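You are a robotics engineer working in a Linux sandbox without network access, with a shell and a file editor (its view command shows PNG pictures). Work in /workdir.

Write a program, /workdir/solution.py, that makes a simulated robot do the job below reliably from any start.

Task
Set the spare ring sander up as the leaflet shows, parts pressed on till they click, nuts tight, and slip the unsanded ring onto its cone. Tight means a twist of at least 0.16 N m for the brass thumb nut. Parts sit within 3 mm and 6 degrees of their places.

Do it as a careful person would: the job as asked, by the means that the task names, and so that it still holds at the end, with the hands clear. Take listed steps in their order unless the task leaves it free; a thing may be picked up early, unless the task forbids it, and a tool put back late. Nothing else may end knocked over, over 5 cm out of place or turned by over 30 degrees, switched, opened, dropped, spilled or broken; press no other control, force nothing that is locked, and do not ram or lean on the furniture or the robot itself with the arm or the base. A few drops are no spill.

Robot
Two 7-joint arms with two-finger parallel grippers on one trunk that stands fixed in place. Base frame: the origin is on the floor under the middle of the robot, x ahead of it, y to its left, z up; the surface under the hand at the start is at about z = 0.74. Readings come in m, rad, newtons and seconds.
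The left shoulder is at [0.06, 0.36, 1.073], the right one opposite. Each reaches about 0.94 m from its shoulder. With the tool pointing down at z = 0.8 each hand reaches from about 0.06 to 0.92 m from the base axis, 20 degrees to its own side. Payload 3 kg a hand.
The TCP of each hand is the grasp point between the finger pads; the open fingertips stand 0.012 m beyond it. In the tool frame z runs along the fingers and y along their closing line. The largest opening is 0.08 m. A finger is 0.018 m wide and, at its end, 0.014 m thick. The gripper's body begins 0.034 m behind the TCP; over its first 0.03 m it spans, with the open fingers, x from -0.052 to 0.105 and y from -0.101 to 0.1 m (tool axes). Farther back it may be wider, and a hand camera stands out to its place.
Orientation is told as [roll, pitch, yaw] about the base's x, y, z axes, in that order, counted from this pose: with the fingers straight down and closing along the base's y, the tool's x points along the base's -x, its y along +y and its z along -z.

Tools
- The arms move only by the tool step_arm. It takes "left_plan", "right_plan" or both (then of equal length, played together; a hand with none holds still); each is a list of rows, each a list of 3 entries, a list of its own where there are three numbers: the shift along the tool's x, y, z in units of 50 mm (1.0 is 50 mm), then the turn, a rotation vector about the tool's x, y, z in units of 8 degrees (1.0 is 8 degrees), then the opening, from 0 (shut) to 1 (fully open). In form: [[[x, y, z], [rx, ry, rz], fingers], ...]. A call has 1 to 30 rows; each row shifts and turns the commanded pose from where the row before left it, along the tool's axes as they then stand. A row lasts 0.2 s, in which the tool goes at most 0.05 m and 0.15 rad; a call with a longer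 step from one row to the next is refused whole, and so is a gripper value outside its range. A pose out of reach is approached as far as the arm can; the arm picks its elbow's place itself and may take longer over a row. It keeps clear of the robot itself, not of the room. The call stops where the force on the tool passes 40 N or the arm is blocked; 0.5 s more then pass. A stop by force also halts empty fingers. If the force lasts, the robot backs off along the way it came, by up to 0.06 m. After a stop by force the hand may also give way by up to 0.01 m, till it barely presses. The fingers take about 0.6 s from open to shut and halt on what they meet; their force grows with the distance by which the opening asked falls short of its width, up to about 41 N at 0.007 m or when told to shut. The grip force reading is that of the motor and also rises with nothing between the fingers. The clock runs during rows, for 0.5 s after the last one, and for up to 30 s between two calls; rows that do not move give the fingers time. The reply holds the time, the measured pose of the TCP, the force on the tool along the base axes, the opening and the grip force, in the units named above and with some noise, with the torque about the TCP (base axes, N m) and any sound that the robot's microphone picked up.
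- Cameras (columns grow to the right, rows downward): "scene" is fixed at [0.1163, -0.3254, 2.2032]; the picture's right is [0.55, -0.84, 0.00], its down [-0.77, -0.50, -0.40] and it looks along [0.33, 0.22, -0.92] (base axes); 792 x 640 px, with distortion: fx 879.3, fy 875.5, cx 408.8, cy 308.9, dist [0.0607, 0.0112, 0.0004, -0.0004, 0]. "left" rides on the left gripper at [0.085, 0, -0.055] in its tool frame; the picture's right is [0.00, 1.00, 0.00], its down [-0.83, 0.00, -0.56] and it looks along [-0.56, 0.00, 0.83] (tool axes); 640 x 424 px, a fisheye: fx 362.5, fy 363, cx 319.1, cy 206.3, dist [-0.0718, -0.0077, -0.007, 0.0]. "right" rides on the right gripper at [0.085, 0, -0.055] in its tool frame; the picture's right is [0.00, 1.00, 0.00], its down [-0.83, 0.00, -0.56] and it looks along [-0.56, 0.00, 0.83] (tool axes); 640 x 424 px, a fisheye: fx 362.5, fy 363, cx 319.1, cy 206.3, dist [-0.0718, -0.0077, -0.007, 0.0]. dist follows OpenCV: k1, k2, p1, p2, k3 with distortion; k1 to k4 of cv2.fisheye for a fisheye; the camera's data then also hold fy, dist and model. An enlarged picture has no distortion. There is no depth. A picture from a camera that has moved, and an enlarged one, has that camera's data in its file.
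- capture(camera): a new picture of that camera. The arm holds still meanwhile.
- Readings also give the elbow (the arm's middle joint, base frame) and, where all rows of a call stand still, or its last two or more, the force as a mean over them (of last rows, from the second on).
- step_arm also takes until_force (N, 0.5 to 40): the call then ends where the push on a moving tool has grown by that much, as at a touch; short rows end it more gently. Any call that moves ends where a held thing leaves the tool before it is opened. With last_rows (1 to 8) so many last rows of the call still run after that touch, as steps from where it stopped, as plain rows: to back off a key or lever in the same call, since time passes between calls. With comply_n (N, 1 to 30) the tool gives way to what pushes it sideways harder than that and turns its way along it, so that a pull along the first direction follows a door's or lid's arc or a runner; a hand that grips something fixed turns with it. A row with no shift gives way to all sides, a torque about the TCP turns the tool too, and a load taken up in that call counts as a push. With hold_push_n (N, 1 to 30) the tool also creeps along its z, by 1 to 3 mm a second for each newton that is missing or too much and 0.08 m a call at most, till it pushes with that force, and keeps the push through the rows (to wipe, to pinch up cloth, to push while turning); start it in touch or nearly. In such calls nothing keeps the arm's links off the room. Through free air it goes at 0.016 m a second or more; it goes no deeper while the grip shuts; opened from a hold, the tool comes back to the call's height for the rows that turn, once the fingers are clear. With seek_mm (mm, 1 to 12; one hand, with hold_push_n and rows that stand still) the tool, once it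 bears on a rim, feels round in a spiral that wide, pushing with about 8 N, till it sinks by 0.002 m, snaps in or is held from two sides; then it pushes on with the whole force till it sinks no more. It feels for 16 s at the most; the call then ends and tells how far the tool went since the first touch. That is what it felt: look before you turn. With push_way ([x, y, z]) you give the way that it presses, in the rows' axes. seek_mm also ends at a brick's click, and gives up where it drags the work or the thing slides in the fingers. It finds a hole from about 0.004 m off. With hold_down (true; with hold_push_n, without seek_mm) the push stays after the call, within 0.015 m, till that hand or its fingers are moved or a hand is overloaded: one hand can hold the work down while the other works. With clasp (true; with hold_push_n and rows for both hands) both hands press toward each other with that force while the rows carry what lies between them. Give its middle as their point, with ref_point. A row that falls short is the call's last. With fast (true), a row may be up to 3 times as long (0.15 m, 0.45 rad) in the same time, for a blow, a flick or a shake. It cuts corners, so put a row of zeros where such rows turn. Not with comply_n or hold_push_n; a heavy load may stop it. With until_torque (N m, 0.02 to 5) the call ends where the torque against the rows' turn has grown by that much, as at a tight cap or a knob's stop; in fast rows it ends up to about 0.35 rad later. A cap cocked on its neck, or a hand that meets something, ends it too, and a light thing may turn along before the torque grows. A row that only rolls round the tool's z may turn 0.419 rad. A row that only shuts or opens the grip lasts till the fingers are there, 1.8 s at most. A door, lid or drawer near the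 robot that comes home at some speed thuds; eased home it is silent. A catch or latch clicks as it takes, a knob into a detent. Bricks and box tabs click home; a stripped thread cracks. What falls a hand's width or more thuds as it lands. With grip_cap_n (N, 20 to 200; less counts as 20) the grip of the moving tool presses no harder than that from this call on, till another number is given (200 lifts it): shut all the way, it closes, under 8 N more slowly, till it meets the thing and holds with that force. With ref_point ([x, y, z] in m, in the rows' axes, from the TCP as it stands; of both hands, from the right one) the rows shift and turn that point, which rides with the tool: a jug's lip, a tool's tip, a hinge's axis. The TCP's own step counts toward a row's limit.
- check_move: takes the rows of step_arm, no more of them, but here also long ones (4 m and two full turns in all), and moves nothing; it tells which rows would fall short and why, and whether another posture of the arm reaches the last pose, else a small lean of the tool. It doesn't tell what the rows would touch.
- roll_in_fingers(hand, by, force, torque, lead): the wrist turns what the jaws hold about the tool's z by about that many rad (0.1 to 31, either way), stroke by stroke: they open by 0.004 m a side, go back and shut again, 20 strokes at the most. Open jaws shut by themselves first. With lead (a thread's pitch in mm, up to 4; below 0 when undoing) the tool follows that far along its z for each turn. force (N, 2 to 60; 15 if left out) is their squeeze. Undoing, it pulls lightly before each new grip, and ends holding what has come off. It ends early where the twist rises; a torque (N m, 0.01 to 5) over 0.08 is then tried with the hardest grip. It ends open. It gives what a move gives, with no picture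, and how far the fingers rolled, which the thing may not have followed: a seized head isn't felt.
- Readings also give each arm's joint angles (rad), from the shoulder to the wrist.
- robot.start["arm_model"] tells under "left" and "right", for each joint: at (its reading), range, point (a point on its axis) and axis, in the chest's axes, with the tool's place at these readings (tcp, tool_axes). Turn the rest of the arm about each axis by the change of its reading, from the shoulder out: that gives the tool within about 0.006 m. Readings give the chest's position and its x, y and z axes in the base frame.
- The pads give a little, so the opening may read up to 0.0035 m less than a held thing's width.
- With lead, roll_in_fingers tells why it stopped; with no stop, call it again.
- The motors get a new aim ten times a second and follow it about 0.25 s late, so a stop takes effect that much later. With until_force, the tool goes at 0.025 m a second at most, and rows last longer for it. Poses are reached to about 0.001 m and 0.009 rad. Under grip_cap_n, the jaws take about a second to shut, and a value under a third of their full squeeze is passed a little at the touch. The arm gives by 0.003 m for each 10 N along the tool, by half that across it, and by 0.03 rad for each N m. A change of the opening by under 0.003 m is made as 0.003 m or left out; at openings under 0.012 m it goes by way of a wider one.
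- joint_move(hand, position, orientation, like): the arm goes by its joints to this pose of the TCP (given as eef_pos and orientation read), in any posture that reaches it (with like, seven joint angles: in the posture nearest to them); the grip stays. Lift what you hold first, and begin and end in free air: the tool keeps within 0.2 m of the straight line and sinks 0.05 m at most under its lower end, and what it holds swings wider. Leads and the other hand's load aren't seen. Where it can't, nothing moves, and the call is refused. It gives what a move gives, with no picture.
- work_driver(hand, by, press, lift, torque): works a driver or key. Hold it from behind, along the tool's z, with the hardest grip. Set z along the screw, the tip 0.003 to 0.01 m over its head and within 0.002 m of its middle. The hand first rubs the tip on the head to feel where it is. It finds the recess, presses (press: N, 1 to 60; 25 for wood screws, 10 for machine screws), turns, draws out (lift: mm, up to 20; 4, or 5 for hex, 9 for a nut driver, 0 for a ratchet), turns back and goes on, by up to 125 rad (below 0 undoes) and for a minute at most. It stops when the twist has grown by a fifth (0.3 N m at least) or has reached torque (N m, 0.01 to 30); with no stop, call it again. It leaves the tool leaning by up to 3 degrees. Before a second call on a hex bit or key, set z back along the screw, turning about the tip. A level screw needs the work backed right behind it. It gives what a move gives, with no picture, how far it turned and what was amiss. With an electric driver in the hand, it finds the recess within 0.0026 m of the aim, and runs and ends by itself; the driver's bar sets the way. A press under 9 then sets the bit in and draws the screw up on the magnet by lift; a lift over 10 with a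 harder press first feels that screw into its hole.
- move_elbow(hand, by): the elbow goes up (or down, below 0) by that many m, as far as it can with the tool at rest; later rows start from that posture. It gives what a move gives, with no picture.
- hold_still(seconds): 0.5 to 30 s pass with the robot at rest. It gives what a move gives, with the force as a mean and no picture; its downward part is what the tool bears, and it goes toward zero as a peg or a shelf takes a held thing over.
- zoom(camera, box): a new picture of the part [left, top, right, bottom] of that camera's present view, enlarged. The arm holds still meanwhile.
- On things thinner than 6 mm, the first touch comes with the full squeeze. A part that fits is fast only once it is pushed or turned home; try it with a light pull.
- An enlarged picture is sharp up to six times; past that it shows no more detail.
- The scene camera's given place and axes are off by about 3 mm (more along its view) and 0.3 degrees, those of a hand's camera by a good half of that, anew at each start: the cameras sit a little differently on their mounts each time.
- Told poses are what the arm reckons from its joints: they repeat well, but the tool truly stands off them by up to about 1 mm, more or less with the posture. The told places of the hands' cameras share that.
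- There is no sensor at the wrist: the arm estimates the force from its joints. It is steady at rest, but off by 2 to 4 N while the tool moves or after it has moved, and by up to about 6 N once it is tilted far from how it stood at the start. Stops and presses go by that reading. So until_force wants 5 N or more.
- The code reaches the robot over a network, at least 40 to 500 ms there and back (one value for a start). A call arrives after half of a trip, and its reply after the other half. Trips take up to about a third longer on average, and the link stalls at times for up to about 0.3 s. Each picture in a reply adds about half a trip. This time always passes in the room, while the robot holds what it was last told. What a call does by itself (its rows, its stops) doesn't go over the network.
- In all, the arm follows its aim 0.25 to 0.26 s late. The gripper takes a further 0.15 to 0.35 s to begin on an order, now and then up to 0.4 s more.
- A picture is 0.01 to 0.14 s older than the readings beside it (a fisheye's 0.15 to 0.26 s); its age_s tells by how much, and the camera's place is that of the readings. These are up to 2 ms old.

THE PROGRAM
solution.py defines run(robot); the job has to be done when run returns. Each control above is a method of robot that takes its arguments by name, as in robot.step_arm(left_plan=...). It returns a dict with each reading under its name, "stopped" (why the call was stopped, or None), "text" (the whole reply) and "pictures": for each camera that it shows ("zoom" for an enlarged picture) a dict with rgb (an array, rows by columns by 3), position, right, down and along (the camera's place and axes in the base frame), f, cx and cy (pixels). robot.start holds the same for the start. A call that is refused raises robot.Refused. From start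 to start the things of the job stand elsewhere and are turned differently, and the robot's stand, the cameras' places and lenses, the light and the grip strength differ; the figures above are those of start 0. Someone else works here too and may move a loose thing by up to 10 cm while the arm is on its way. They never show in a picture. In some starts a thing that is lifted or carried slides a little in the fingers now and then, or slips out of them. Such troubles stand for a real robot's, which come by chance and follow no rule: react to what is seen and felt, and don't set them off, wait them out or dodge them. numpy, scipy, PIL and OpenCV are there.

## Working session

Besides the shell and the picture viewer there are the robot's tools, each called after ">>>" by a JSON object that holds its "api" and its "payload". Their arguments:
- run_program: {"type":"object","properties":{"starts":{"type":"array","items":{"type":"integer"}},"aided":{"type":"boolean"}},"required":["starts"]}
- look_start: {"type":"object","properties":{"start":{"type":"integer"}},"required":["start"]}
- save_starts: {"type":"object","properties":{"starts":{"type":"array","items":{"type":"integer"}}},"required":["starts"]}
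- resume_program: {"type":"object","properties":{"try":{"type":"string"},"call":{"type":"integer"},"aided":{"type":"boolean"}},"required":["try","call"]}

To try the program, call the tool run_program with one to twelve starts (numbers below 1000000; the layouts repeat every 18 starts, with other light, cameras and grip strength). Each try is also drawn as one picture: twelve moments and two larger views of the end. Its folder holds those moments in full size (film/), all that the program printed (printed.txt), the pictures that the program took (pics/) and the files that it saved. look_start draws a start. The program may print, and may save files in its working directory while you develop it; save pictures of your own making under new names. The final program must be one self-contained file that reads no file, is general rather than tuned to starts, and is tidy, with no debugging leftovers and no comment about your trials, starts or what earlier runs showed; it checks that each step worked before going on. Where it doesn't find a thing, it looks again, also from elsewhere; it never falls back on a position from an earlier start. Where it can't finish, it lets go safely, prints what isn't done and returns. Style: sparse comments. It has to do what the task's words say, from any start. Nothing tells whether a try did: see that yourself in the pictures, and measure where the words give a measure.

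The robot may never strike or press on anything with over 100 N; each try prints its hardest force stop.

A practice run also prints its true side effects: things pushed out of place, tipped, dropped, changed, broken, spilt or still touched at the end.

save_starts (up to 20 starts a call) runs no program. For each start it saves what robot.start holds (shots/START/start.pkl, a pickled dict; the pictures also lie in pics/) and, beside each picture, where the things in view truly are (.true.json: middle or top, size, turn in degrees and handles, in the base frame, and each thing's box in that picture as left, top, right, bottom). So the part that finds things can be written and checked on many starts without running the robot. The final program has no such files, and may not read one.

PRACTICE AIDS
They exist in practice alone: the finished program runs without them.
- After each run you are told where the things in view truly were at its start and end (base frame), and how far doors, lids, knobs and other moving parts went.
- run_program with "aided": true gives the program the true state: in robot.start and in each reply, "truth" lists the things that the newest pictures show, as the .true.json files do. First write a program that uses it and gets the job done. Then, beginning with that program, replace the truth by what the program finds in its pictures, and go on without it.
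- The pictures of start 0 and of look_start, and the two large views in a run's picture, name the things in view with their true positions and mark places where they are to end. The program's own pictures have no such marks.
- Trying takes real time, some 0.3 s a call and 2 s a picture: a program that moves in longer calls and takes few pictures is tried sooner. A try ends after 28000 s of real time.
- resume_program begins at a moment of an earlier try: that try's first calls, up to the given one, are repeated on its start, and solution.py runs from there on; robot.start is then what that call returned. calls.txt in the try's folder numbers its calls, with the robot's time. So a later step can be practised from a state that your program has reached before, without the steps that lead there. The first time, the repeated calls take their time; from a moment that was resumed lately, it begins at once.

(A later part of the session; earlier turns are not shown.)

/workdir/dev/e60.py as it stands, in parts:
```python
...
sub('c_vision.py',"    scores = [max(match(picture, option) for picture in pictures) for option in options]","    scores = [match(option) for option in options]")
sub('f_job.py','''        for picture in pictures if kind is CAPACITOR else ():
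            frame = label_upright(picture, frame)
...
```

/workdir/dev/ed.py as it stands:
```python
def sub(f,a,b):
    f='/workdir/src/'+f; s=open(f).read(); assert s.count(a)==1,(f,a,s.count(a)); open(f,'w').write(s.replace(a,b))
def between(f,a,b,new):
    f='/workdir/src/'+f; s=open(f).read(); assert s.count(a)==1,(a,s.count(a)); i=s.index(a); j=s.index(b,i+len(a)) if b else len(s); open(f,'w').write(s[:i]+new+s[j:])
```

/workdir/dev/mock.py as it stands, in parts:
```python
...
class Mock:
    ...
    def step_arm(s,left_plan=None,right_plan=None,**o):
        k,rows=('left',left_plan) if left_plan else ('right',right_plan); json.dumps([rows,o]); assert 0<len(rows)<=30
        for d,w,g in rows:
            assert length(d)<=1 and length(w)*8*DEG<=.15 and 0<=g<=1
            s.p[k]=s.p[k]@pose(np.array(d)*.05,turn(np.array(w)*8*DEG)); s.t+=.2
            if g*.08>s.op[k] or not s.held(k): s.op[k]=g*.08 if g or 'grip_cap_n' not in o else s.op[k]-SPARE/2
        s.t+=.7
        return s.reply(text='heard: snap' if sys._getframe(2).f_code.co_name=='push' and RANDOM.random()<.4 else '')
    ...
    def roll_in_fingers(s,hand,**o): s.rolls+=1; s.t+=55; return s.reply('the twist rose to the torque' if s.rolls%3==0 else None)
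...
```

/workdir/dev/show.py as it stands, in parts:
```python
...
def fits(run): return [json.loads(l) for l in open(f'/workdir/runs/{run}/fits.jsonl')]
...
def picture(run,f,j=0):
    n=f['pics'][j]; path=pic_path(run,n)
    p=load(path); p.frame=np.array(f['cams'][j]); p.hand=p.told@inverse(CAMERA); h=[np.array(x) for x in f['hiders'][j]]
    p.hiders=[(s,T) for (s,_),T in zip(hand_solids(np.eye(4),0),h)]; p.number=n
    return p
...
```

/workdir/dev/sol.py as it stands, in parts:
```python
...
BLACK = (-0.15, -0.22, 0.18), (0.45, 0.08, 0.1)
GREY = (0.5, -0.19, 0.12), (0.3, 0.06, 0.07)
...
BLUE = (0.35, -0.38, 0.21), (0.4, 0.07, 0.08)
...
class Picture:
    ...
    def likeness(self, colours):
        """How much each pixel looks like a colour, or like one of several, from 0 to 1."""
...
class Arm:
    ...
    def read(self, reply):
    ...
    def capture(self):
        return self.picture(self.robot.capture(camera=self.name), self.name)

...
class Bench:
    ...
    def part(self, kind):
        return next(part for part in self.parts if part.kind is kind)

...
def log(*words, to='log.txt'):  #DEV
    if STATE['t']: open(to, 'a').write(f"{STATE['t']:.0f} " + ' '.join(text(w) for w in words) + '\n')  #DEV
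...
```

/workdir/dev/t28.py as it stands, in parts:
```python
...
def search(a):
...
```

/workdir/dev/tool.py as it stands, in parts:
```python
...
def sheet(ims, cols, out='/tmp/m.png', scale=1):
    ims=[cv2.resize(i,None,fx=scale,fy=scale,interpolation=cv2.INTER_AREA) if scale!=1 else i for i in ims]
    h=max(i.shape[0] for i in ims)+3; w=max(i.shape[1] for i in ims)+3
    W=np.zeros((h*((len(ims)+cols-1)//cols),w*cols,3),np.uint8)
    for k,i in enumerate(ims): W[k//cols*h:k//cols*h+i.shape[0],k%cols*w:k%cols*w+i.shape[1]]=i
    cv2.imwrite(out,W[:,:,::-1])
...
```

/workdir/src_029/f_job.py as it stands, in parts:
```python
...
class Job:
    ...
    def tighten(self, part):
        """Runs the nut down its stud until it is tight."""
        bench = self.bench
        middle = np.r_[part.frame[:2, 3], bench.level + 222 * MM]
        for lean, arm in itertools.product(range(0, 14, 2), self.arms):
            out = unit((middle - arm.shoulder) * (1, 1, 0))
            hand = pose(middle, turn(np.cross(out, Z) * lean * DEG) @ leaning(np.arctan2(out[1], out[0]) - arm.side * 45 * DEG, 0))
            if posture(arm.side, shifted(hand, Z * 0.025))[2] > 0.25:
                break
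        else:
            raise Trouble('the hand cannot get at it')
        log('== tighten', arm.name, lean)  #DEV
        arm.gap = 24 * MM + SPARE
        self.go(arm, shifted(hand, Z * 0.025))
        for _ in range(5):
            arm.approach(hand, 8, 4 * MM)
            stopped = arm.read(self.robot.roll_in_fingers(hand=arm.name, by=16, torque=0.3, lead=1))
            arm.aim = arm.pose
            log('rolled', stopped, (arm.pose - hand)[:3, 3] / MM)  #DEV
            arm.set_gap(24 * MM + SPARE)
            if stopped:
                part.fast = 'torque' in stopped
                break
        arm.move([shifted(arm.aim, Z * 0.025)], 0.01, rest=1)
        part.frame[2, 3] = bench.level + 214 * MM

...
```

```bash
cd /workdir/runs; python3 - <<'E'
import glob,re
for run in ('016','019','026','029'):
    out=[]
    for d in sorted(glob.glob(run+'_*'),key=lambda d:int(d.split('start')[1])):
        n=0; r=[]
        for l in open(d+'/log.txt'):
            if ' rolled ' in l:
                n+=1
                if 'twist' in l: r.append(n); n=0
        tot=[]; t=0
        for l in open(d+'/calls.log'):
            m=re.search(r'fingers rolled: (\S+)',l)
            if m:
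                t+=float(m[1])
                if float(m[1])<15.9: tot.append(round(t)); t=0
        out.append(f"{d.split('start')[1]}:{tot}")
    print(run,' '.join(out))
E
grep "rolled" 029_start68/calls.log | sed -E 's/q \[.*W/W/' | cut -c1-330; grep "rolled" 029_start66/calls.log | sed -E 's/q \[.*W/W/' | cut -c1-330; grep -n "roll_in" 029_start68/calls.txt | head -3 | cut -c1-250
```

```text
016 30:[38, 38] 31:[39, 38] 32:[40, 63, 10] 33:[39, 39] 34:[42, 43] 35:[47, 15, 15, 14, 38] 36:[62, 39] 37:[42, 20, 63, 4] 38:[55, 42, 5] 39:[] 40:[47, 15, 5, 38] 41:[42, 3, 43]
019 42:[40, 38] 43:[47, 5, 44, 13, 8] 44:[42, 42] 45:[43] 46:[] 47:[41, 38] 48:[43, 38] 49:[43, 15, 14, 15, 31, 15, 14, 15, 4, 39] 50:[46, 42] 51:[37, 39] 52:[59, 11, 40] 53:[63, 15, 7, 43]
026 54:[44, 61, 5] 55:[40, 38] 56:[] 57:[45, 40] 58:[39, 42] 59:[38, 41] 60:[46, 47, 15, 15, 15, 5] 61:[39, 39] 62:[39, 39] 63:[45, 40] 64:[52, 45] 65:[42, 39]
029 66:[63, 4, 37] 67:[46, 14, 14, 12, 52] 68:[63, 42, 14, 15, 10, 15, 12, 14, 41] 69:[60, 15, 13, 12, 12, 13, 13, 15, 15, 15, 15, 15, 15, 15, 47] 70:[43, 43, 4] 71:[39, 42] 72:[59, 14, 42] 73:[47, 38] 74:[43, 40] 75:[47, 4, 47] 76:[42, 39] 77:[37, 45]
594 221 l [736.8 36.8 958.7] -88/0 F [-1.60 0.60 0.10] op 35.7 W 896 [fingers rolled: 16.005 strokes: 7]
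661 224 l [736.7 37.1 959.2] -88/1 F [-3.50 0.50 0.20] op 37.5 W 946 [fingers rolled: 16.005 strokes: 7]
730 227 l [736.8 36.9 962.5] -87/1 F [-0.90 -1.50 -0.50] op 36.3 W 1005 [fingers rolled: 16.005 strokes: 7]
803 230 l [737.6 37.0 962.7] 173/0 F [-1.00 0.20 1.00] op 36.6 W 1062 [fingers rolled: 14.608 strokes: 7]
876 233 l [736.6 36.9 963.4] -87/0 F [-1.40 -0.20 0.10] op 36.3 W 1117 [fingers rolled: 16.005 strokes: 7]
950 239 l [737.1 37.5 963.3] -87/1 F [-1.60 -1.20 0.30] op 36.3 W 1171 [fingers rolled: 16.005 strokes: 7]
1019 242 l [736.7 36.6 962.3] -120/1 F [-1.70 1.50 0.90] op 36.3 W 1226 [fingers rolled: 10.315 strokes: 8]
1103 245 l [736.8 37.1 962.4] -170/0 F [-1.50 -0.20 1.30] op 35.7 W 1288 [fingers rolled: 14.329 strokes: 9]
1179 248 l [736.5 37.3 961.7] 131/0 F [-1.90 -0.30 -0.40] op 36.9 W 1342 [fingers rolled: 15.359 strokes: 8]
1261 251 l [737.1 37.3 963.0] -109/-0 F [-2.40 0.70 -0.20] op 36.6 W 1404 [fingers rolled: 10.123 strokes: 9]
1328 257 l [737.7 37.5 963.3] 130/0 F [-1.60 0.10 0.00] op 36.9 W 1455 [fingers rolled: 15.359 strokes: 6]
1397 260 l [736.4 37.7 962.5] 130/1 F [-2.00 0.70 0.60] op 36.6 W 1510 [fingers rolled: 12.217 strokes: 7]
1472 263 l [737.0 37.3 962.3] -144/0 F [-1.90 0.50 1.10] op 36.9 W 1571 [fingers rolled: 13.771 strokes: 7 stopped: the twist at the wrist rose to the torque asked for]
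1695 334 l [736.9 -37.1 959.3] -93/-0 F [-2.70 -0.10 1.10] op 37.5 W 1762 [fingers rolled: 16.005 strokes: 7]
1760 337 l [737.0 -37.0 960.3] -92/-1 F [-2.20 1.60 0.10] op 36.0 W 1814 [fingers rolled: 16.005 strokes: 7]
1836 340 l [736.7 -36.6 961.5] -81/0 F [-1.40 -0.40 1.30] op 36.9 W 1878 [fingers rolled: 9.338 strokes: 9 stopped: the twist at the wrist rose to the torque asked for]
432 156 l [786.9 36.8 960.4] -86/-1/-3 F [1.20 -0.90 -0.60] op 37.1 W 606 [fingers rolled: 16.005 strokes: 7]
498 159 l [786.6 37.1 962.4] -86/-1/-2 F [2.00 -0.10 -1.60] op 37.1 W 658 [fingers rolled: 16.005 strokes: 7]
568 162 l [786.9 37.6 964.9] -86/-1/-2 F [0.90 0.10 -1.20] op 37.1 W 715 [fingers rolled: 16.005 strokes: 7]
631 165 l [787.5 37.2 965.1] 142/2 F [0.60 -0.60 -0.40] op 37.1 W 766 [fingers rolled: 15.184 strokes: 6]
667 168 l [787.3 38.2 962.9] -123/1/-1 F [2.40 -1.00 -0.60] op 36.7 W 796 [fingers rolled: 4.084 strokes: 4 stopped: the twist at the wrist rose to the torque asked for]
786 196 r [786.4 -36.8 958.9] 51/-2/2 F [2.90 1.00 0.10] op 36.0 W 894 [fingers rolled: 16.005 strokes: 7]
852 199 r [786.4 -36.7 961.5] 51/-2/1 F [2.50 0.60 -0.80] op 36.7 W 944 [fingers rolled: 16.005 strokes: 7]
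884 202 r [786.2 -35.4 962.5] -59/-1 F [1.50 0.90 -0.60] op 36.7 W 971 [fingers rolled: 5.376 strokes: 4 stopped: the twist at the wrist rose to the torque asked for]
221:221 593.5 s roll_in_fingers
224:224 660.8 s roll_in_fingers
227:227 730.3 s roll_in_fingers
```

```bash
cd /workdir; grep -n "roll_in" runs/029_start69/calls.txt | head -5; sed -n '203,212p' runs/029_start69/calls.txt | cut -c1-100; grep -E "^(713|71[4-9]) " runs/029_start69/calls.log | sed -E 's/q \[.*W/W/' | cut -c1-200; cat > dev/x6.py <<'E'
import numpy as np
def run(robot):
    H='right'
    def step(turn=0,gap=0,n=1,rest=0,**o):
        return robot.step_arm(**{H+'_plan':[[[0,0,0],[0,0,turn/.1396],gap]]*n+[[[0,0,0],[0,0,0],gap]]*rest},**o)
    def tz(r): return '%.2f'%-r[H+'_ft_torque'][2]
    print(robot.start['text'][-600:])
    for cap in (200,20):
        r=step(rest=2,gap=.43); print('open',tz(r),r[H+'_eef_pos'],r[H+'_orientation'])
        r=step(grip_cap_n=cap); r=step(rest=2); s=f'cap {cap} op {r[H+"_opening"]} grip {r[H+"_gripper_force"]} {tz(r)} |'
        for k in range(8):
            r=step(.02 if k<4 else .08,rest=2); s+=f' {tz(r)}@{r[H+"_orientation"][2]:.3f}'
        print(s); step(gap=.43); step(-.1,.43,4,1)
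    step(gap=.43,grip_cap_n=200)
    for force,torque in ((15,.2),(30,.2),(30,.3),(60,.3),(60,.24),(15,.24)):
        t=r['time_s']; r=robot.roll_in_fingers(hand=H,by=6,torque=torque,force=force)
        print(force,torque,'%.0f s'%(r['time_s']-t),[l for l in r['text'].splitlines() if not l.startswith(('left_','right_','chest','time_s','stops so'))])
E
cp dev/x6.py solution.py
```

```text
199:199 502.8 s roll_in_fingers
202:202 569.6 s roll_in_fingers
205:205 639.2 s roll_in_fingers
208:208 713.0 s roll_in_fingers
211:211 780.5 s roll_in_fingers
203 570.9 s step_arm
204 572.5 s step_arm
205 639.2 s roll_in_fingers
206 640.5 s step_arm
207 641.8 s step_arm
208 713.0 s roll_in_fingers
209 714.2 s step_arm
210 718.8 s step_arm
211 780.5 s roll_in_fingers
212 781.8 s step_arm
713 208 r [736.6 39.2 961.3] -74/-1 F [-1.00 2.00 -1.30] op 35.9 W 909 [fingers rolled: 12.043 strokes: 9]
714 209 r [736.6 39.2 961.3] -74/-1 F [-0.90 2.00 -1.30] op 33.0 W 910 [right joints allow a turn about the tool's z of: [0.349, -5.585]]
719 210 r [737.9 37.4 961.5] 75/0 F [-0.40 0.20 -1.90] op 33.0 W 912 [right joints allow a turn about the tool's z of: [2.967, -2.967]]
```

>>> {"api": "resume_program", "payload": {"try": "029_start69", "call": 210, "aided": true}}

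```text
start 69: the program ran to its end; ended at 891 s after 33 calls; force stops 0; side effects: none; picture: runs/030_start69/film.png
truly, at the start (base frame, m): blue dust pan middle [0.734, -0.508, 0.758], turned -80.0 degrees; unsanded ring middle [0.562, -0.38, 0.759], turned 90.0 degrees; steel flange middle [0.562, 0.12, 0.765], turned -90.0 degrees; emery drum middle [0.562, 0.305, 0.774], turned -90.0 degrees; hard felt wheel middle [0.562, 0.18, 0.772], turned -90.0 degrees; steel flange middle [0.562, 0.245, 0.765], turned -90.0 degrees; capacitor cover middle [0.754, 0.335, 0.761], turned -68.0 degrees; steel taper middle [0.562, -0.077, 0.76], turned -118.0 degrees; sandpaper cone middle [0.562, -0.23, 0.761], turned 90.0 degrees; brass clamp ring middle [0.562, -0.325, 0.762], turned -180.0 degrees; black locking collar middle [0.562, 0.055, 0.761], turned 0.0 degrees; black capacitor middle [0.508, 0.436, 0.753], turned -15.0 degrees; brass thumb nut middle [0.787, 0.201, 0.748], turned -81.0 degrees; brass thumb nut middle [0.843, 0.118, 0.748], turned 133.0 degrees
truly, at the end (base frame, m): blue dust pan middle [0.734, -0.508, 0.758], turned -80.0 degrees; unsanded ring middle [0.562, -0.38, 0.759], turned 90.0 degrees; steel flange middle [0.562, 0.12, 0.765], turned -90.0 degrees; emery drum middle [0.562, 0.305, 0.774], turned -90.0 degrees; hard felt wheel middle [0.562, 0.18, 0.772], turned -90.0 degrees; steel flange middle [0.562, 0.245, 0.765], turned -90.0 degrees; capacitor cover middle [0.738, 0.001, 0.923], turned -90.0 degrees; steel taper middle [0.562, -0.079, 0.76], turned -1.0 degrees; sandpaper cone middle [0.562, -0.23, 0.761], turned 90.0 degrees; brass clamp ring middle [0.562, -0.325, 0.762], turned -180.0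 degrees; black locking collar middle [0.562, 0.055, 0.761], turned 0.0 degrees; black capacitor middle [0.737, 0.0, 0.919], turned 91.0 degrees; brass thumb nut middle [0.737, 0.037, 0.952], turned -87.0 degrees; brass thumb nut middle [0.843, 0.118, 0.748], turned 133.0 degrees; leaflet middle [0.943, -0.267, 0.873], turned -88.0 degrees; large plain band middle [0.552, 0.574, 0.745], turned -50.0 degrees
-0.422, -0.716, -0.18, 2.588, -0.124, 1.262, -0.522]
left_elbow: [-0.079, 0.3142, 1.365]
right_eef_pos: [0.738, 0.0375, 0.9615]
right_orientation: [-0.004, 0.002, 1.313]
right_ft_force: [-0.4, 0.2, -1.9]
right_mean force: [-0.52, 0.19, -2.05]
right_ft_torque: [-0.18, -0.08, -0.18]
right_opening: 0.033
right_gripper_force: 0.1
right_joint angles: [0.422, 0.963, 0.218, 0.88, -0.188, 1.312, -0.717]
right_elbow: [0.3309, -0.2191, 1.187]
right joints allow a turn about the tool's z of: [2.967, -2.967]
chest position: [-0.0, 0.0, 1.073]
chest axes: [[1.0, 0.0, 0.0], [0.0, 1.0, 0.0], [0.0, 0.0, 1.0]]
open 0.18 [0.7379, 0.0376, 0.9615] [-0.004, 0.002, 1.313]
cap 200 op 0.0226 grip 49.3 0.11 | -0.07@1.306 -0.12@1.283 -0.01@1.262 -0.02@1.244 -0.21@1.168 -0.15@1.089 -0.24@1.005 -0.27@0.927
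open 0.09 [0.738, 0.0374, 0.9614] [0.0, 0.002, 1.319]
cap 20 op 0.0234 grip 18.7 0.09 | -0.02@1.302 0.08@1.279 0.11@1.262 0.16@1.238 -0.01@1.157 -0.00@1.082 0.03@1.004 0.06@0.918
15 0.2 42 s ['fingers rolled: 3.089', 'strokes: 5', 'stopped: the twist at the wrist rose to the torque asked for']
30 0.2 13 s ['fingers rolled: 0.0', 'strokes: 2', 'stopped: the twist at the wrist rose to the torque asked for']
30 0.3 32 s ['fingers rolled: 6.004', 'strokes: 5']
60 0.3 22 s ['fingers rolled: 0.035', 'strokes: 2', 'stopped: the twist at the wrist rose to the torque asked for']
60 0.24 12 s ['fingers rolled: 0.017', 'strokes: 2', 'stopped: the twist at the wrist rose to the torque asked for']
15 0.24 22 s ['fingers rolled: 6.004', 'strokes: 3']
```

```bash
cd /workdir; cat > solution.py <<'E'
import numpy as np
def run(robot):
    H='right'
    def step(turn=0,gap=0,n=1,rest=0,**o):
        return robot.step_arm(**{H+'_plan':[[[0,0,0],[0,0,turn/.1396],gap]]*n+[[[0,0,0],[0,0,0],gap]]*rest},**o)
    def tz(r): return '%.2f'%-r[H+'_ft_torque'][2]
    print([t for t in robot.capture(camera=H)['truth'] if 'nut' in t['name']])
    for gap in (.43,0,.43,0):
        step(gap=gap,grip_cap_n=200); r=step(gap=gap,rest=2); s=f'gap {gap} {tz(r)} |'
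        for k in range(10):
            r=step(.06,gap,rest=3); s+=f' {tz(r)}'
        print(s); step(gap=.43); step(-.1,.43,6,1)
    for force,torque in ((60,.3),(60,.3),(60,.36),(60,.45),(60,.24),(60,.24),(40,.24),(40,.24)):
        t=r['time_s']; r=robot.roll_in_fingers(hand=H,by=3,torque=torque,force=force)
        print(force,torque,'%.0f s'%(r['time_s']-t),[l[:30] for l in r['text'].splitlines() if not l.startswith(('left_','right_','chest','time_s','stops so'))])
E
```

```text
(no output)
```

>>> {"api": "resume_program", "payload": {"try": "029_start69", "call": 210, "aided": true}}

```text
start 69: the program ran to its end; ended at 899 s after 65 calls; force stops 0; side effects: none; picture: runs/031_start69/film.png
truly, at the start (base frame, m): blue dust pan middle [0.734, -0.508, 0.758], turned -80.0 degrees; unsanded ring middle [0.562, -0.38, 0.759], turned 90.0 degrees; steel flange middle [0.562, 0.12, 0.765], turned -90.0 degrees; emery drum middle [0.562, 0.305, 0.774], turned -90.0 degrees; hard felt wheel middle [0.562, 0.18, 0.772], turned -90.0 degrees; steel flange middle [0.562, 0.245, 0.765], turned -90.0 degrees; capacitor cover middle [0.754, 0.335, 0.761], turned -68.0 degrees; steel taper middle [0.562, -0.077, 0.76], turned -118.0 degrees; sandpaper cone middle [0.562, -0.23, 0.761], turned 90.0 degrees; brass clamp ring middle [0.562, -0.325, 0.762], turned -180.0 degrees; black locking collar middle [0.562, 0.055, 0.761], turned 0.0 degrees; black capacitor middle [0.508, 0.436, 0.753], turned -15.0 degrees; brass thumb nut middle [0.787, 0.201, 0.748], turned -81.0 degrees; brass thumb nut middle [0.843, 0.118, 0.748], turned 133.0 degrees
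truly, at the end (base frame, m): blue dust pan middle [0.734, -0.508, 0.758], turned -80.0 degrees; unsanded ring middle [0.562, -0.38, 0.759], turned 90.0 degrees; steel flange middle [0.562, 0.12, 0.765], turned -90.0 degrees; emery drum middle [0.562, 0.305, 0.774], turned -90.0 degrees; hard felt wheel middle [0.562, 0.18, 0.772], turned -90.0 degrees; steel flange middle [0.562, 0.245, 0.765], turned -90.0 degrees; capacitor cover middle [0.738, 0.001, 0.923], turned -90.0 degrees; steel taper middle [0.562, -0.079, 0.76], turned -1.0 degrees; sandpaper cone middle [0.562, -0.23, 0.761], turned 90.0 degrees; brass clamp ring middle [0.562, -0.325, 0.762], turned -180.0 degrees; black locking collar middle [0.562, 0.055, 0.761], turned 0.0 degrees; brass thumb nut middle [0.737, 0.037, 0.952], turned -91.0 degrees; brass thumb nut middle [0.843, 0.118, 0.748], turned 133.0 degrees; leaflet middle [0.943, -0.267, 0.873], turned -88.0 degrees; large plain band middle [0.552, 0.574, 0.745], turned -50.0 degrees; medium plain band middle [0.554, 0.643, 0.745], turned -46.0 degrees
[{'name': 'brass thumb nut', 'centre': [0.737, 0.037, 0.952], 'size': [0.023, 0.023, 0.016], 'yaw': -76.0, 'tilt': 0, 'foot_top_z': [0.944, 0.96]}, {'name': 'brass thumb nut', 'centre': [0.843, 0.118, 0.748], 'size': [0.023, 0.023, 0.016], 'yaw': 133.0, 'tilt': 0, 'foot_top_z': [0.74, 0.756]}]
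gap 0.43 0.18 | 0.07 0.06 0.14 0.11 0.13 0.12 0.09 0.04 0.08 0.10
gap 0 0.13 | -0.23 -0.11 -0.24 -0.18 -0.19 -0.18 -0.18 -0.16 -0.05 -0.03
gap 0.43 0.03 | 0.09 0.10 0.05 0.11 0.09 0.09 0.10 0.13 0.10 0.17
gap 0 0.10 | 0.11 0.14 0.04 -0.21 -0.18 -0.16 -0.22 0.01 -0.10 0.06
60 0.3 16 s ['fingers rolled: 0.017', 'strokes: 2', 'stopped: the twist at the wris']
60 0.3 12 s ['fingers rolled: 0.0', 'strokes: 2', 'stopped: the twist at the wris']
60 0.36 13 s ['fingers rolled: 0.017', 'strokes: 2', 'stopped: the twist at the wris']
60 0.45 14 s ['fingers rolled: 0.541', 'strokes: 2', 'stopped: the twist at the wris']
60 0.24 12 s ['fingers rolled: 0.017', 'strokes: 2', 'stopped: the twist at the wris']
60 0.24 12 s ['fingers rolled: 0.017', 'strokes: 2', 'stopped: the twist at the wris']
40 0.24 14 s ['fingers rolled: 0.384', 'strokes: 2', 'stopped: the twist at the wris']
40 0.24 12 s ['fingers rolled: 0.0', 'strokes: 2', 'stopped: the twist at the wris']
```

```bash
cd /workdir/dev; export OMP_NUM_THREADS=1 OPENBLAS_NUM_THREADS=1; python - <<'E'
from ed import *
sub('f_job.py','''            stopped = arm.read(self.robot.roll_in_fingers(hand=arm.name, by=16, torque=0.3, lead=1))
            arm.aim = arm.pose
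''','''            force = 15 if part.presses < 3 else 60  # a light squeeze spares the thread, but may slip once the nut is down
            torque = 0.3 if part.presses < 5 else 0.22
            stopped = arm.read(self.robot.roll_in_fingers(hand=arm.name, by=16, force=force, torque=torque, lead=1))
            arm.aim, part.presses = arm.pose, part.presses + 1
''')
E
cat show.py | head -30; ls ../runs/029_start70/pics | head -30 | tr '\n' ' '; sed -n 1,12p ../runs/029_start70/log.txt | cut -c1-160
```

```text
"""show.py run pic[:k] ... -> overlay of logged fits"""
from tool import *
import sol
def fits(run): return [json.loads(l) for l in open(f'/workdir/runs/{run}/fits.jsonl')]
def shapes_of(name): return next((k.shapes for k in NAMES if k.name==name),None) or getattr(sol,name)
def picture(run,f,j=0):
    n=f['pics'][j]; path=pic_path(run,n)
    p=load(path); p.frame=np.array(f['cams'][j]); p.hand=p.told@inverse(CAMERA); h=[np.array(x) for x in f['hiders'][j]]
    p.hiders=[(s,T) for (s,_),T in zip(hand_solids(np.eye(4),0),h)]; p.number=n
    return p
def pic_path(run,n):
    nums=[int(l.split()[1]) for l in open(f'/workdir/runs/{run}/calls.log') if l.split()[2:3]==['picture']]
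    files=sorted(glob.glob(f'/workdir/runs/{run}/pics/*.png'),key=lambda f:int(os.path.basename(f).split('_')[0]))[3:]
    return files[nums.index(n)][:-4]
if __name__=='__main__':
    ims=[]; size=int(os.environ.get('S',640))
    for a in sys.argv[1:]:
        if '_start' in a: run=a; F=fits(run); continue
        n,*k=a.split(':'); fs=[f for f in F if int(n) in f['pics']]; f=fs[int(k[0])] if k else max(fs,key=lambda f:f['share'])
        p=picture(run,f,f['pics'].index(int(n))); im=draw(p,[(shapes_of(f['name']),np.array(f['frame']))],step=float(os.environ.get('STEP',.0008)))
        if size!=640: im=cv2.resize(im,(size,size*im.shape[0]//im.shape[1]),interpolation=cv2.INTER_AREA)
        ims.append(im)
    sheet(ims,int(os.environ.get('C',2)))
000_left.json 000_left.png 000_right.json 000_right.png 000_scene.json 000_scene.png 007_zoom.json 007_zoom.png 010_zoom.json 010_zoom.png 011_zoom.json 011_zoom.png 012_left.json 012_left.png 015_left.json 015_left.png 022_zoom.json 022_zoom.png 026_zoom.json 026_zoom.png 027_zoom.json 027_zoom.png 028_right.json 028_right.png 031_zoom.json 031_zoom.png 035_zoom.json 035_zoom.png 038_right.json 038_right.png 11 eye left [-0.10 0.20 1.40 1.60 -2.50 0.90] 0.98
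28 eye right [-0.80 -0.50 -1.30 2.90 -2.70 2.40] 0.98
28 fit MOTOR [11 13 24] share 0.63 moved [25.8 -5.01 0.16] [0.00 0.00 -0.15 -0.00 -0.00 -0.00] at [735.8 -50.0 740.2] -0.15
28 fit MOTOR [11 13 24] share 0.62 moved [0.04 0.02 0.14] [0.00 0.00 0.00 -0.00 0.00 -0.00] at [735.9 -50.0 740.3] -0.14
28 fit LEAFLET_RIM [11 13 24] share 0.59 moved [4.33 -0.08 0.00] [0.00 0.00 1.04 0.00 -0.00 -0.00] at [848.2 -492.1 740.3] 1.04
28 fit LEAFLET_RIM [11 13 24] share 0.54 moved [3.89 -9.67 0.00] [0.00 0.00 1.12 0.00 -0.00 -0.00] at [847.8 -466.7 740.3] 1.12
28 fit LEAFLET_RIM [11 13 24] share 0.55 moved [3.08 -4.52 0.00] [0.00 0.00 1.05 0.00 -0.00 -0.00] at [847.0 -426.5 740.3] 1.05
28 fit LEAFLET_RIM [11 13 24] share 0.56 moved [2.21 6.80 0.00] [0.00 0.00 1.04 0.00 -0.00 -0.00] at [846.1 -380.2 740.3] 1.04
28 fit LEAFLET_RIM [11 13 24] share 0.69 moved [1.78 0.20 0.00] [0.00 0.00 1.00 0.00 -0.00 -0.00] at [845.7 -351.8 740.3] 1.00
28 fit LEAFLET_RIM [11 13 24] share 0.68 moved [1.77 -34.7 0.00] [0.00 0.00 0.99 0.00 -0.00 -0.00] at [845.7 -351.7 740.3] 0.99
28 fit LEAFLET_RIM [11 13 24] share 0.54 moved [0.21 -4.63 0.00] [0.00 0.00 1.19 -0.00 0.00 0.00] at [844.1 -286.6 740.3] 1.19
28 fit LEAFLET_RIM [11 13 24] share 0.68 moved [0.00 -0.00 0.00] [0.00 0.00 0.01 0.00 -0.00 -0.00] at [845.7 -351.8 740.3] 1.01
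```

```bash
cd /workdir/dev; export OMP_NUM_THREADS=1 OPENBLAS_NUM_THREADS=1; cat > t60.py <<'E'
from show import *
ims=[]
for run,cols in (('029_start70',(None,BLUE,BLACK)),('029_start74',(None,GREY,BLACK))):
    f=[f for f in fits(run) if f['name']=='MOTOR'][0]
    for j in (0,2) if '70' in run else (0,1):
        p=picture(run,f,j)
        for c in cols: ims.append(p.rgb.astype(np.uint8) if c is None else np.repeat((p.likeness(c)*255).astype(np.uint8)[...,None],3,2))
sheet(ims,3,scale=.7)
E
python t60.py
```

```text
(no output)
```

View /tmp/m.png

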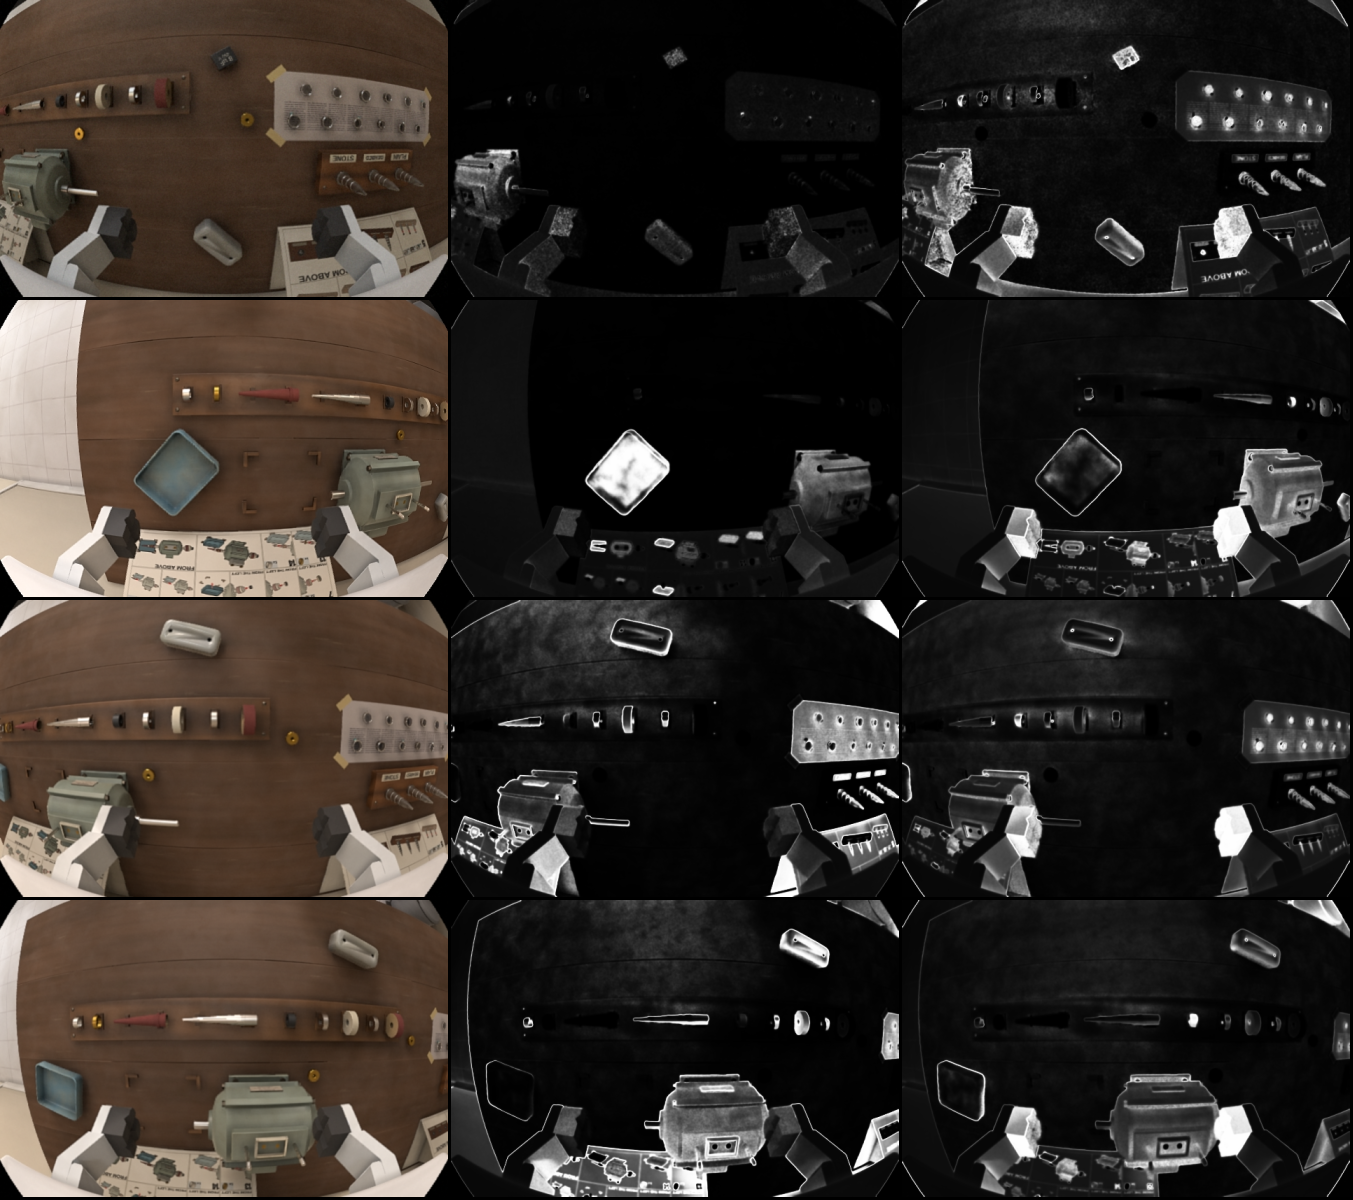

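```bash
cd /workdir/dev; export OMP_NUM_THREADS=1 OPENBLAS_NUM_THREADS=1; awk '$1>=44 && $1<=116' ../runs/029_start70/calls.log | sed -E 's/F \[[^]]*\] op [0-9.]+ q \[[^]]*\]//; s/elbow \[[^]]*\]//' | cut -c1-200 | grep -v " off " | head -24; grep -A3 "== find dust" ../runs/029_start70/log.txt | tail -4 | cut -c1-150;  grep "identify" ../runs/029_start70/log.txt | tail -1| cut -c1-150
```

```text
49 27 r [726.4 -58.4 984.0] 170/8/10  room 0.97  W 83 [right joints allow a turn about the tool's z of: [4.887, -1.571]]
51 28 r [721.6 -58.4 984.0] -150/17  room 0.31  W 85 [right joints allow a turn about the tool's z of: [5.76, -0.873]]
51 29 picture
55 30 r [805.8 81.4 957.4] -150/34  room 0.47  W 93 [right joints allow a turn about the tool's z of: [5.585, -0.873]]
55 31 picture
58 32 r [707.9 275.1 1141.3] -150/50  room 0.48  W 101 [right joints allow a turn about the tool's z of: [4.887, -1.047]]
58 33 picture
62 34 r [606.1 331.9 956.8] -150/34  room 0.97  W 107 [right joints allow a turn about the tool's z of: [4.887, -1.222]]
62 35 picture
66 36 r [406.0 181.5 957.4] -150/34  room 0.20  W 115 [right joints allow a turn about the tool's z of: [5.411, -1.92]]
66 37 picture
70 38 r [400.8 -99.1 957.2] -180/34  room 0.40  W 124 [right joints allow a turn about the tool's z of: [3.491, -2.269]]
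70 39 picture
76 40 r [463.1 -398.9 959.4] 180/17  room 0.28  W 138 [right joints allow a turn about the tool's z of: [6.109, -1.222]]
76 41 picture
85 42 r [581.7 -503.0 957.7] -22/-19/-19  room 0.59  W 153 [right joints allow a turn about the tool's z of: [2.967, -2.967]]
90 43 r [656.5 -568.9 956.7] -150/34  room 0.53  W 155 [right joints allow a turn about the tool's z of: [0.698, -4.887]]
90 44 picture
94 45 r [670.9 -302.8 956.8] -120/34  room 0.62  W 169 [right joints allow a turn about the tool's z of: [0.873, -4.887]]
94 46 picture
104 47 r [800.2 -163.4 957.4] 85/-12/28  room 0.37  W 190 [right joints allow a turn about the tool's z of: [4.014, -2.967]]
107 48 r [861.2 -99.2 956.9] 180/34  room 0.76  W 192 [right joints allow a turn about the tool's z of: [5.236, -1.222]]
107 49 picture
114 50 r [620.6 100.3 957.4] 180/34  room 0.89  W 207 [right joints allow a turn about the tool's z of: [5.061, -1.745]]
1144 == find dust pan
1185 fit dust pan [366 368] share 0.80 moved [-0.24 -3.18 -2.00] [1.72 -1.50 -3.20 -0.01 0.00 -0.00] at [711.3 -454.3 756.3] 46.8
1185 fit dust pan [366 368] share 0.72 moved [0.05 -3.36 -2.12] [1.31 -1.29 6.76 -0.01 0.00 -0.00] at [711.6 -454.5 756.2] -133.2
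1185 fit dust pan [366 368] share 0.81 moved [-3.88 -10.7 -2.02] [1.72 -1.29 -13.2 -0.01 0.00 -0.00] at [711.4 -454.4 756.3] -133.2
1185 identify [707.8 -458.6 765.5] share 0.96 [711.0 -454.6 757.9] up [-0.00 0.00 1.00]
```

```bash
cd /workdir; ls; wc -l src/*.py; ls dev | head -120; ls -d try* runs* 2>/dev/null | head
```

```text
__pycache__
dev
pics
runs
shots
solution.py
src
src_013
src_014
src_016
src_019
src_026
src_029
start0
   209 src/a_core.py
   204 src/b_models.py
   304 src/c_vision.py
   225 src/d_arm.py
   380 src/e_plan.py
   513 src/f_job.py
    42 src/z_dev.py
  1877 total
a.py
build.py
drops.py
e1.py
e2.py
e3.py
e4.py
e5.py
e6.py
e60.py
e61.py
e62.py
e7.py
e8.py
ed.py
ev.py
ev2.py
ins.py
lib0.py
meas.py
mock.py
mont.py
pics.py
pp.sh
q.py
sec.py
show.py
sm.py
sol.py
st.py
t1.py
t10.py
t11.py
t12.py
t13.py
t14.py
t15.py
t16.py
t17.py
t18.py
t19.py
t2.py
t20.py
t21.py
t22.py
t23.py
t24.py
t25.py
t26.py
t27.py
t28.py
t29.py
t3.py
t30.py
t31.py
t32.py
t33.py
t34.py
t35.py
t36.py
t37.py
t38.py
t39.py
t4.py
t40.py
t41.py
t42.py
t43.py
t44.py
t45.py
t46.py
t47.py
t48.py
t49.py
t5.py
t50.py
t51.py
t52.py
t53.py
t54.py
t55.py
t56.py
t57.py
t58.py
t59.py
t6.py
t60.py
t7.py
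t8.py
t9.py
tool.py
tr.py
x1.py
x2.py
x3.py
x4.py
x5.py
x6.py
runs
```

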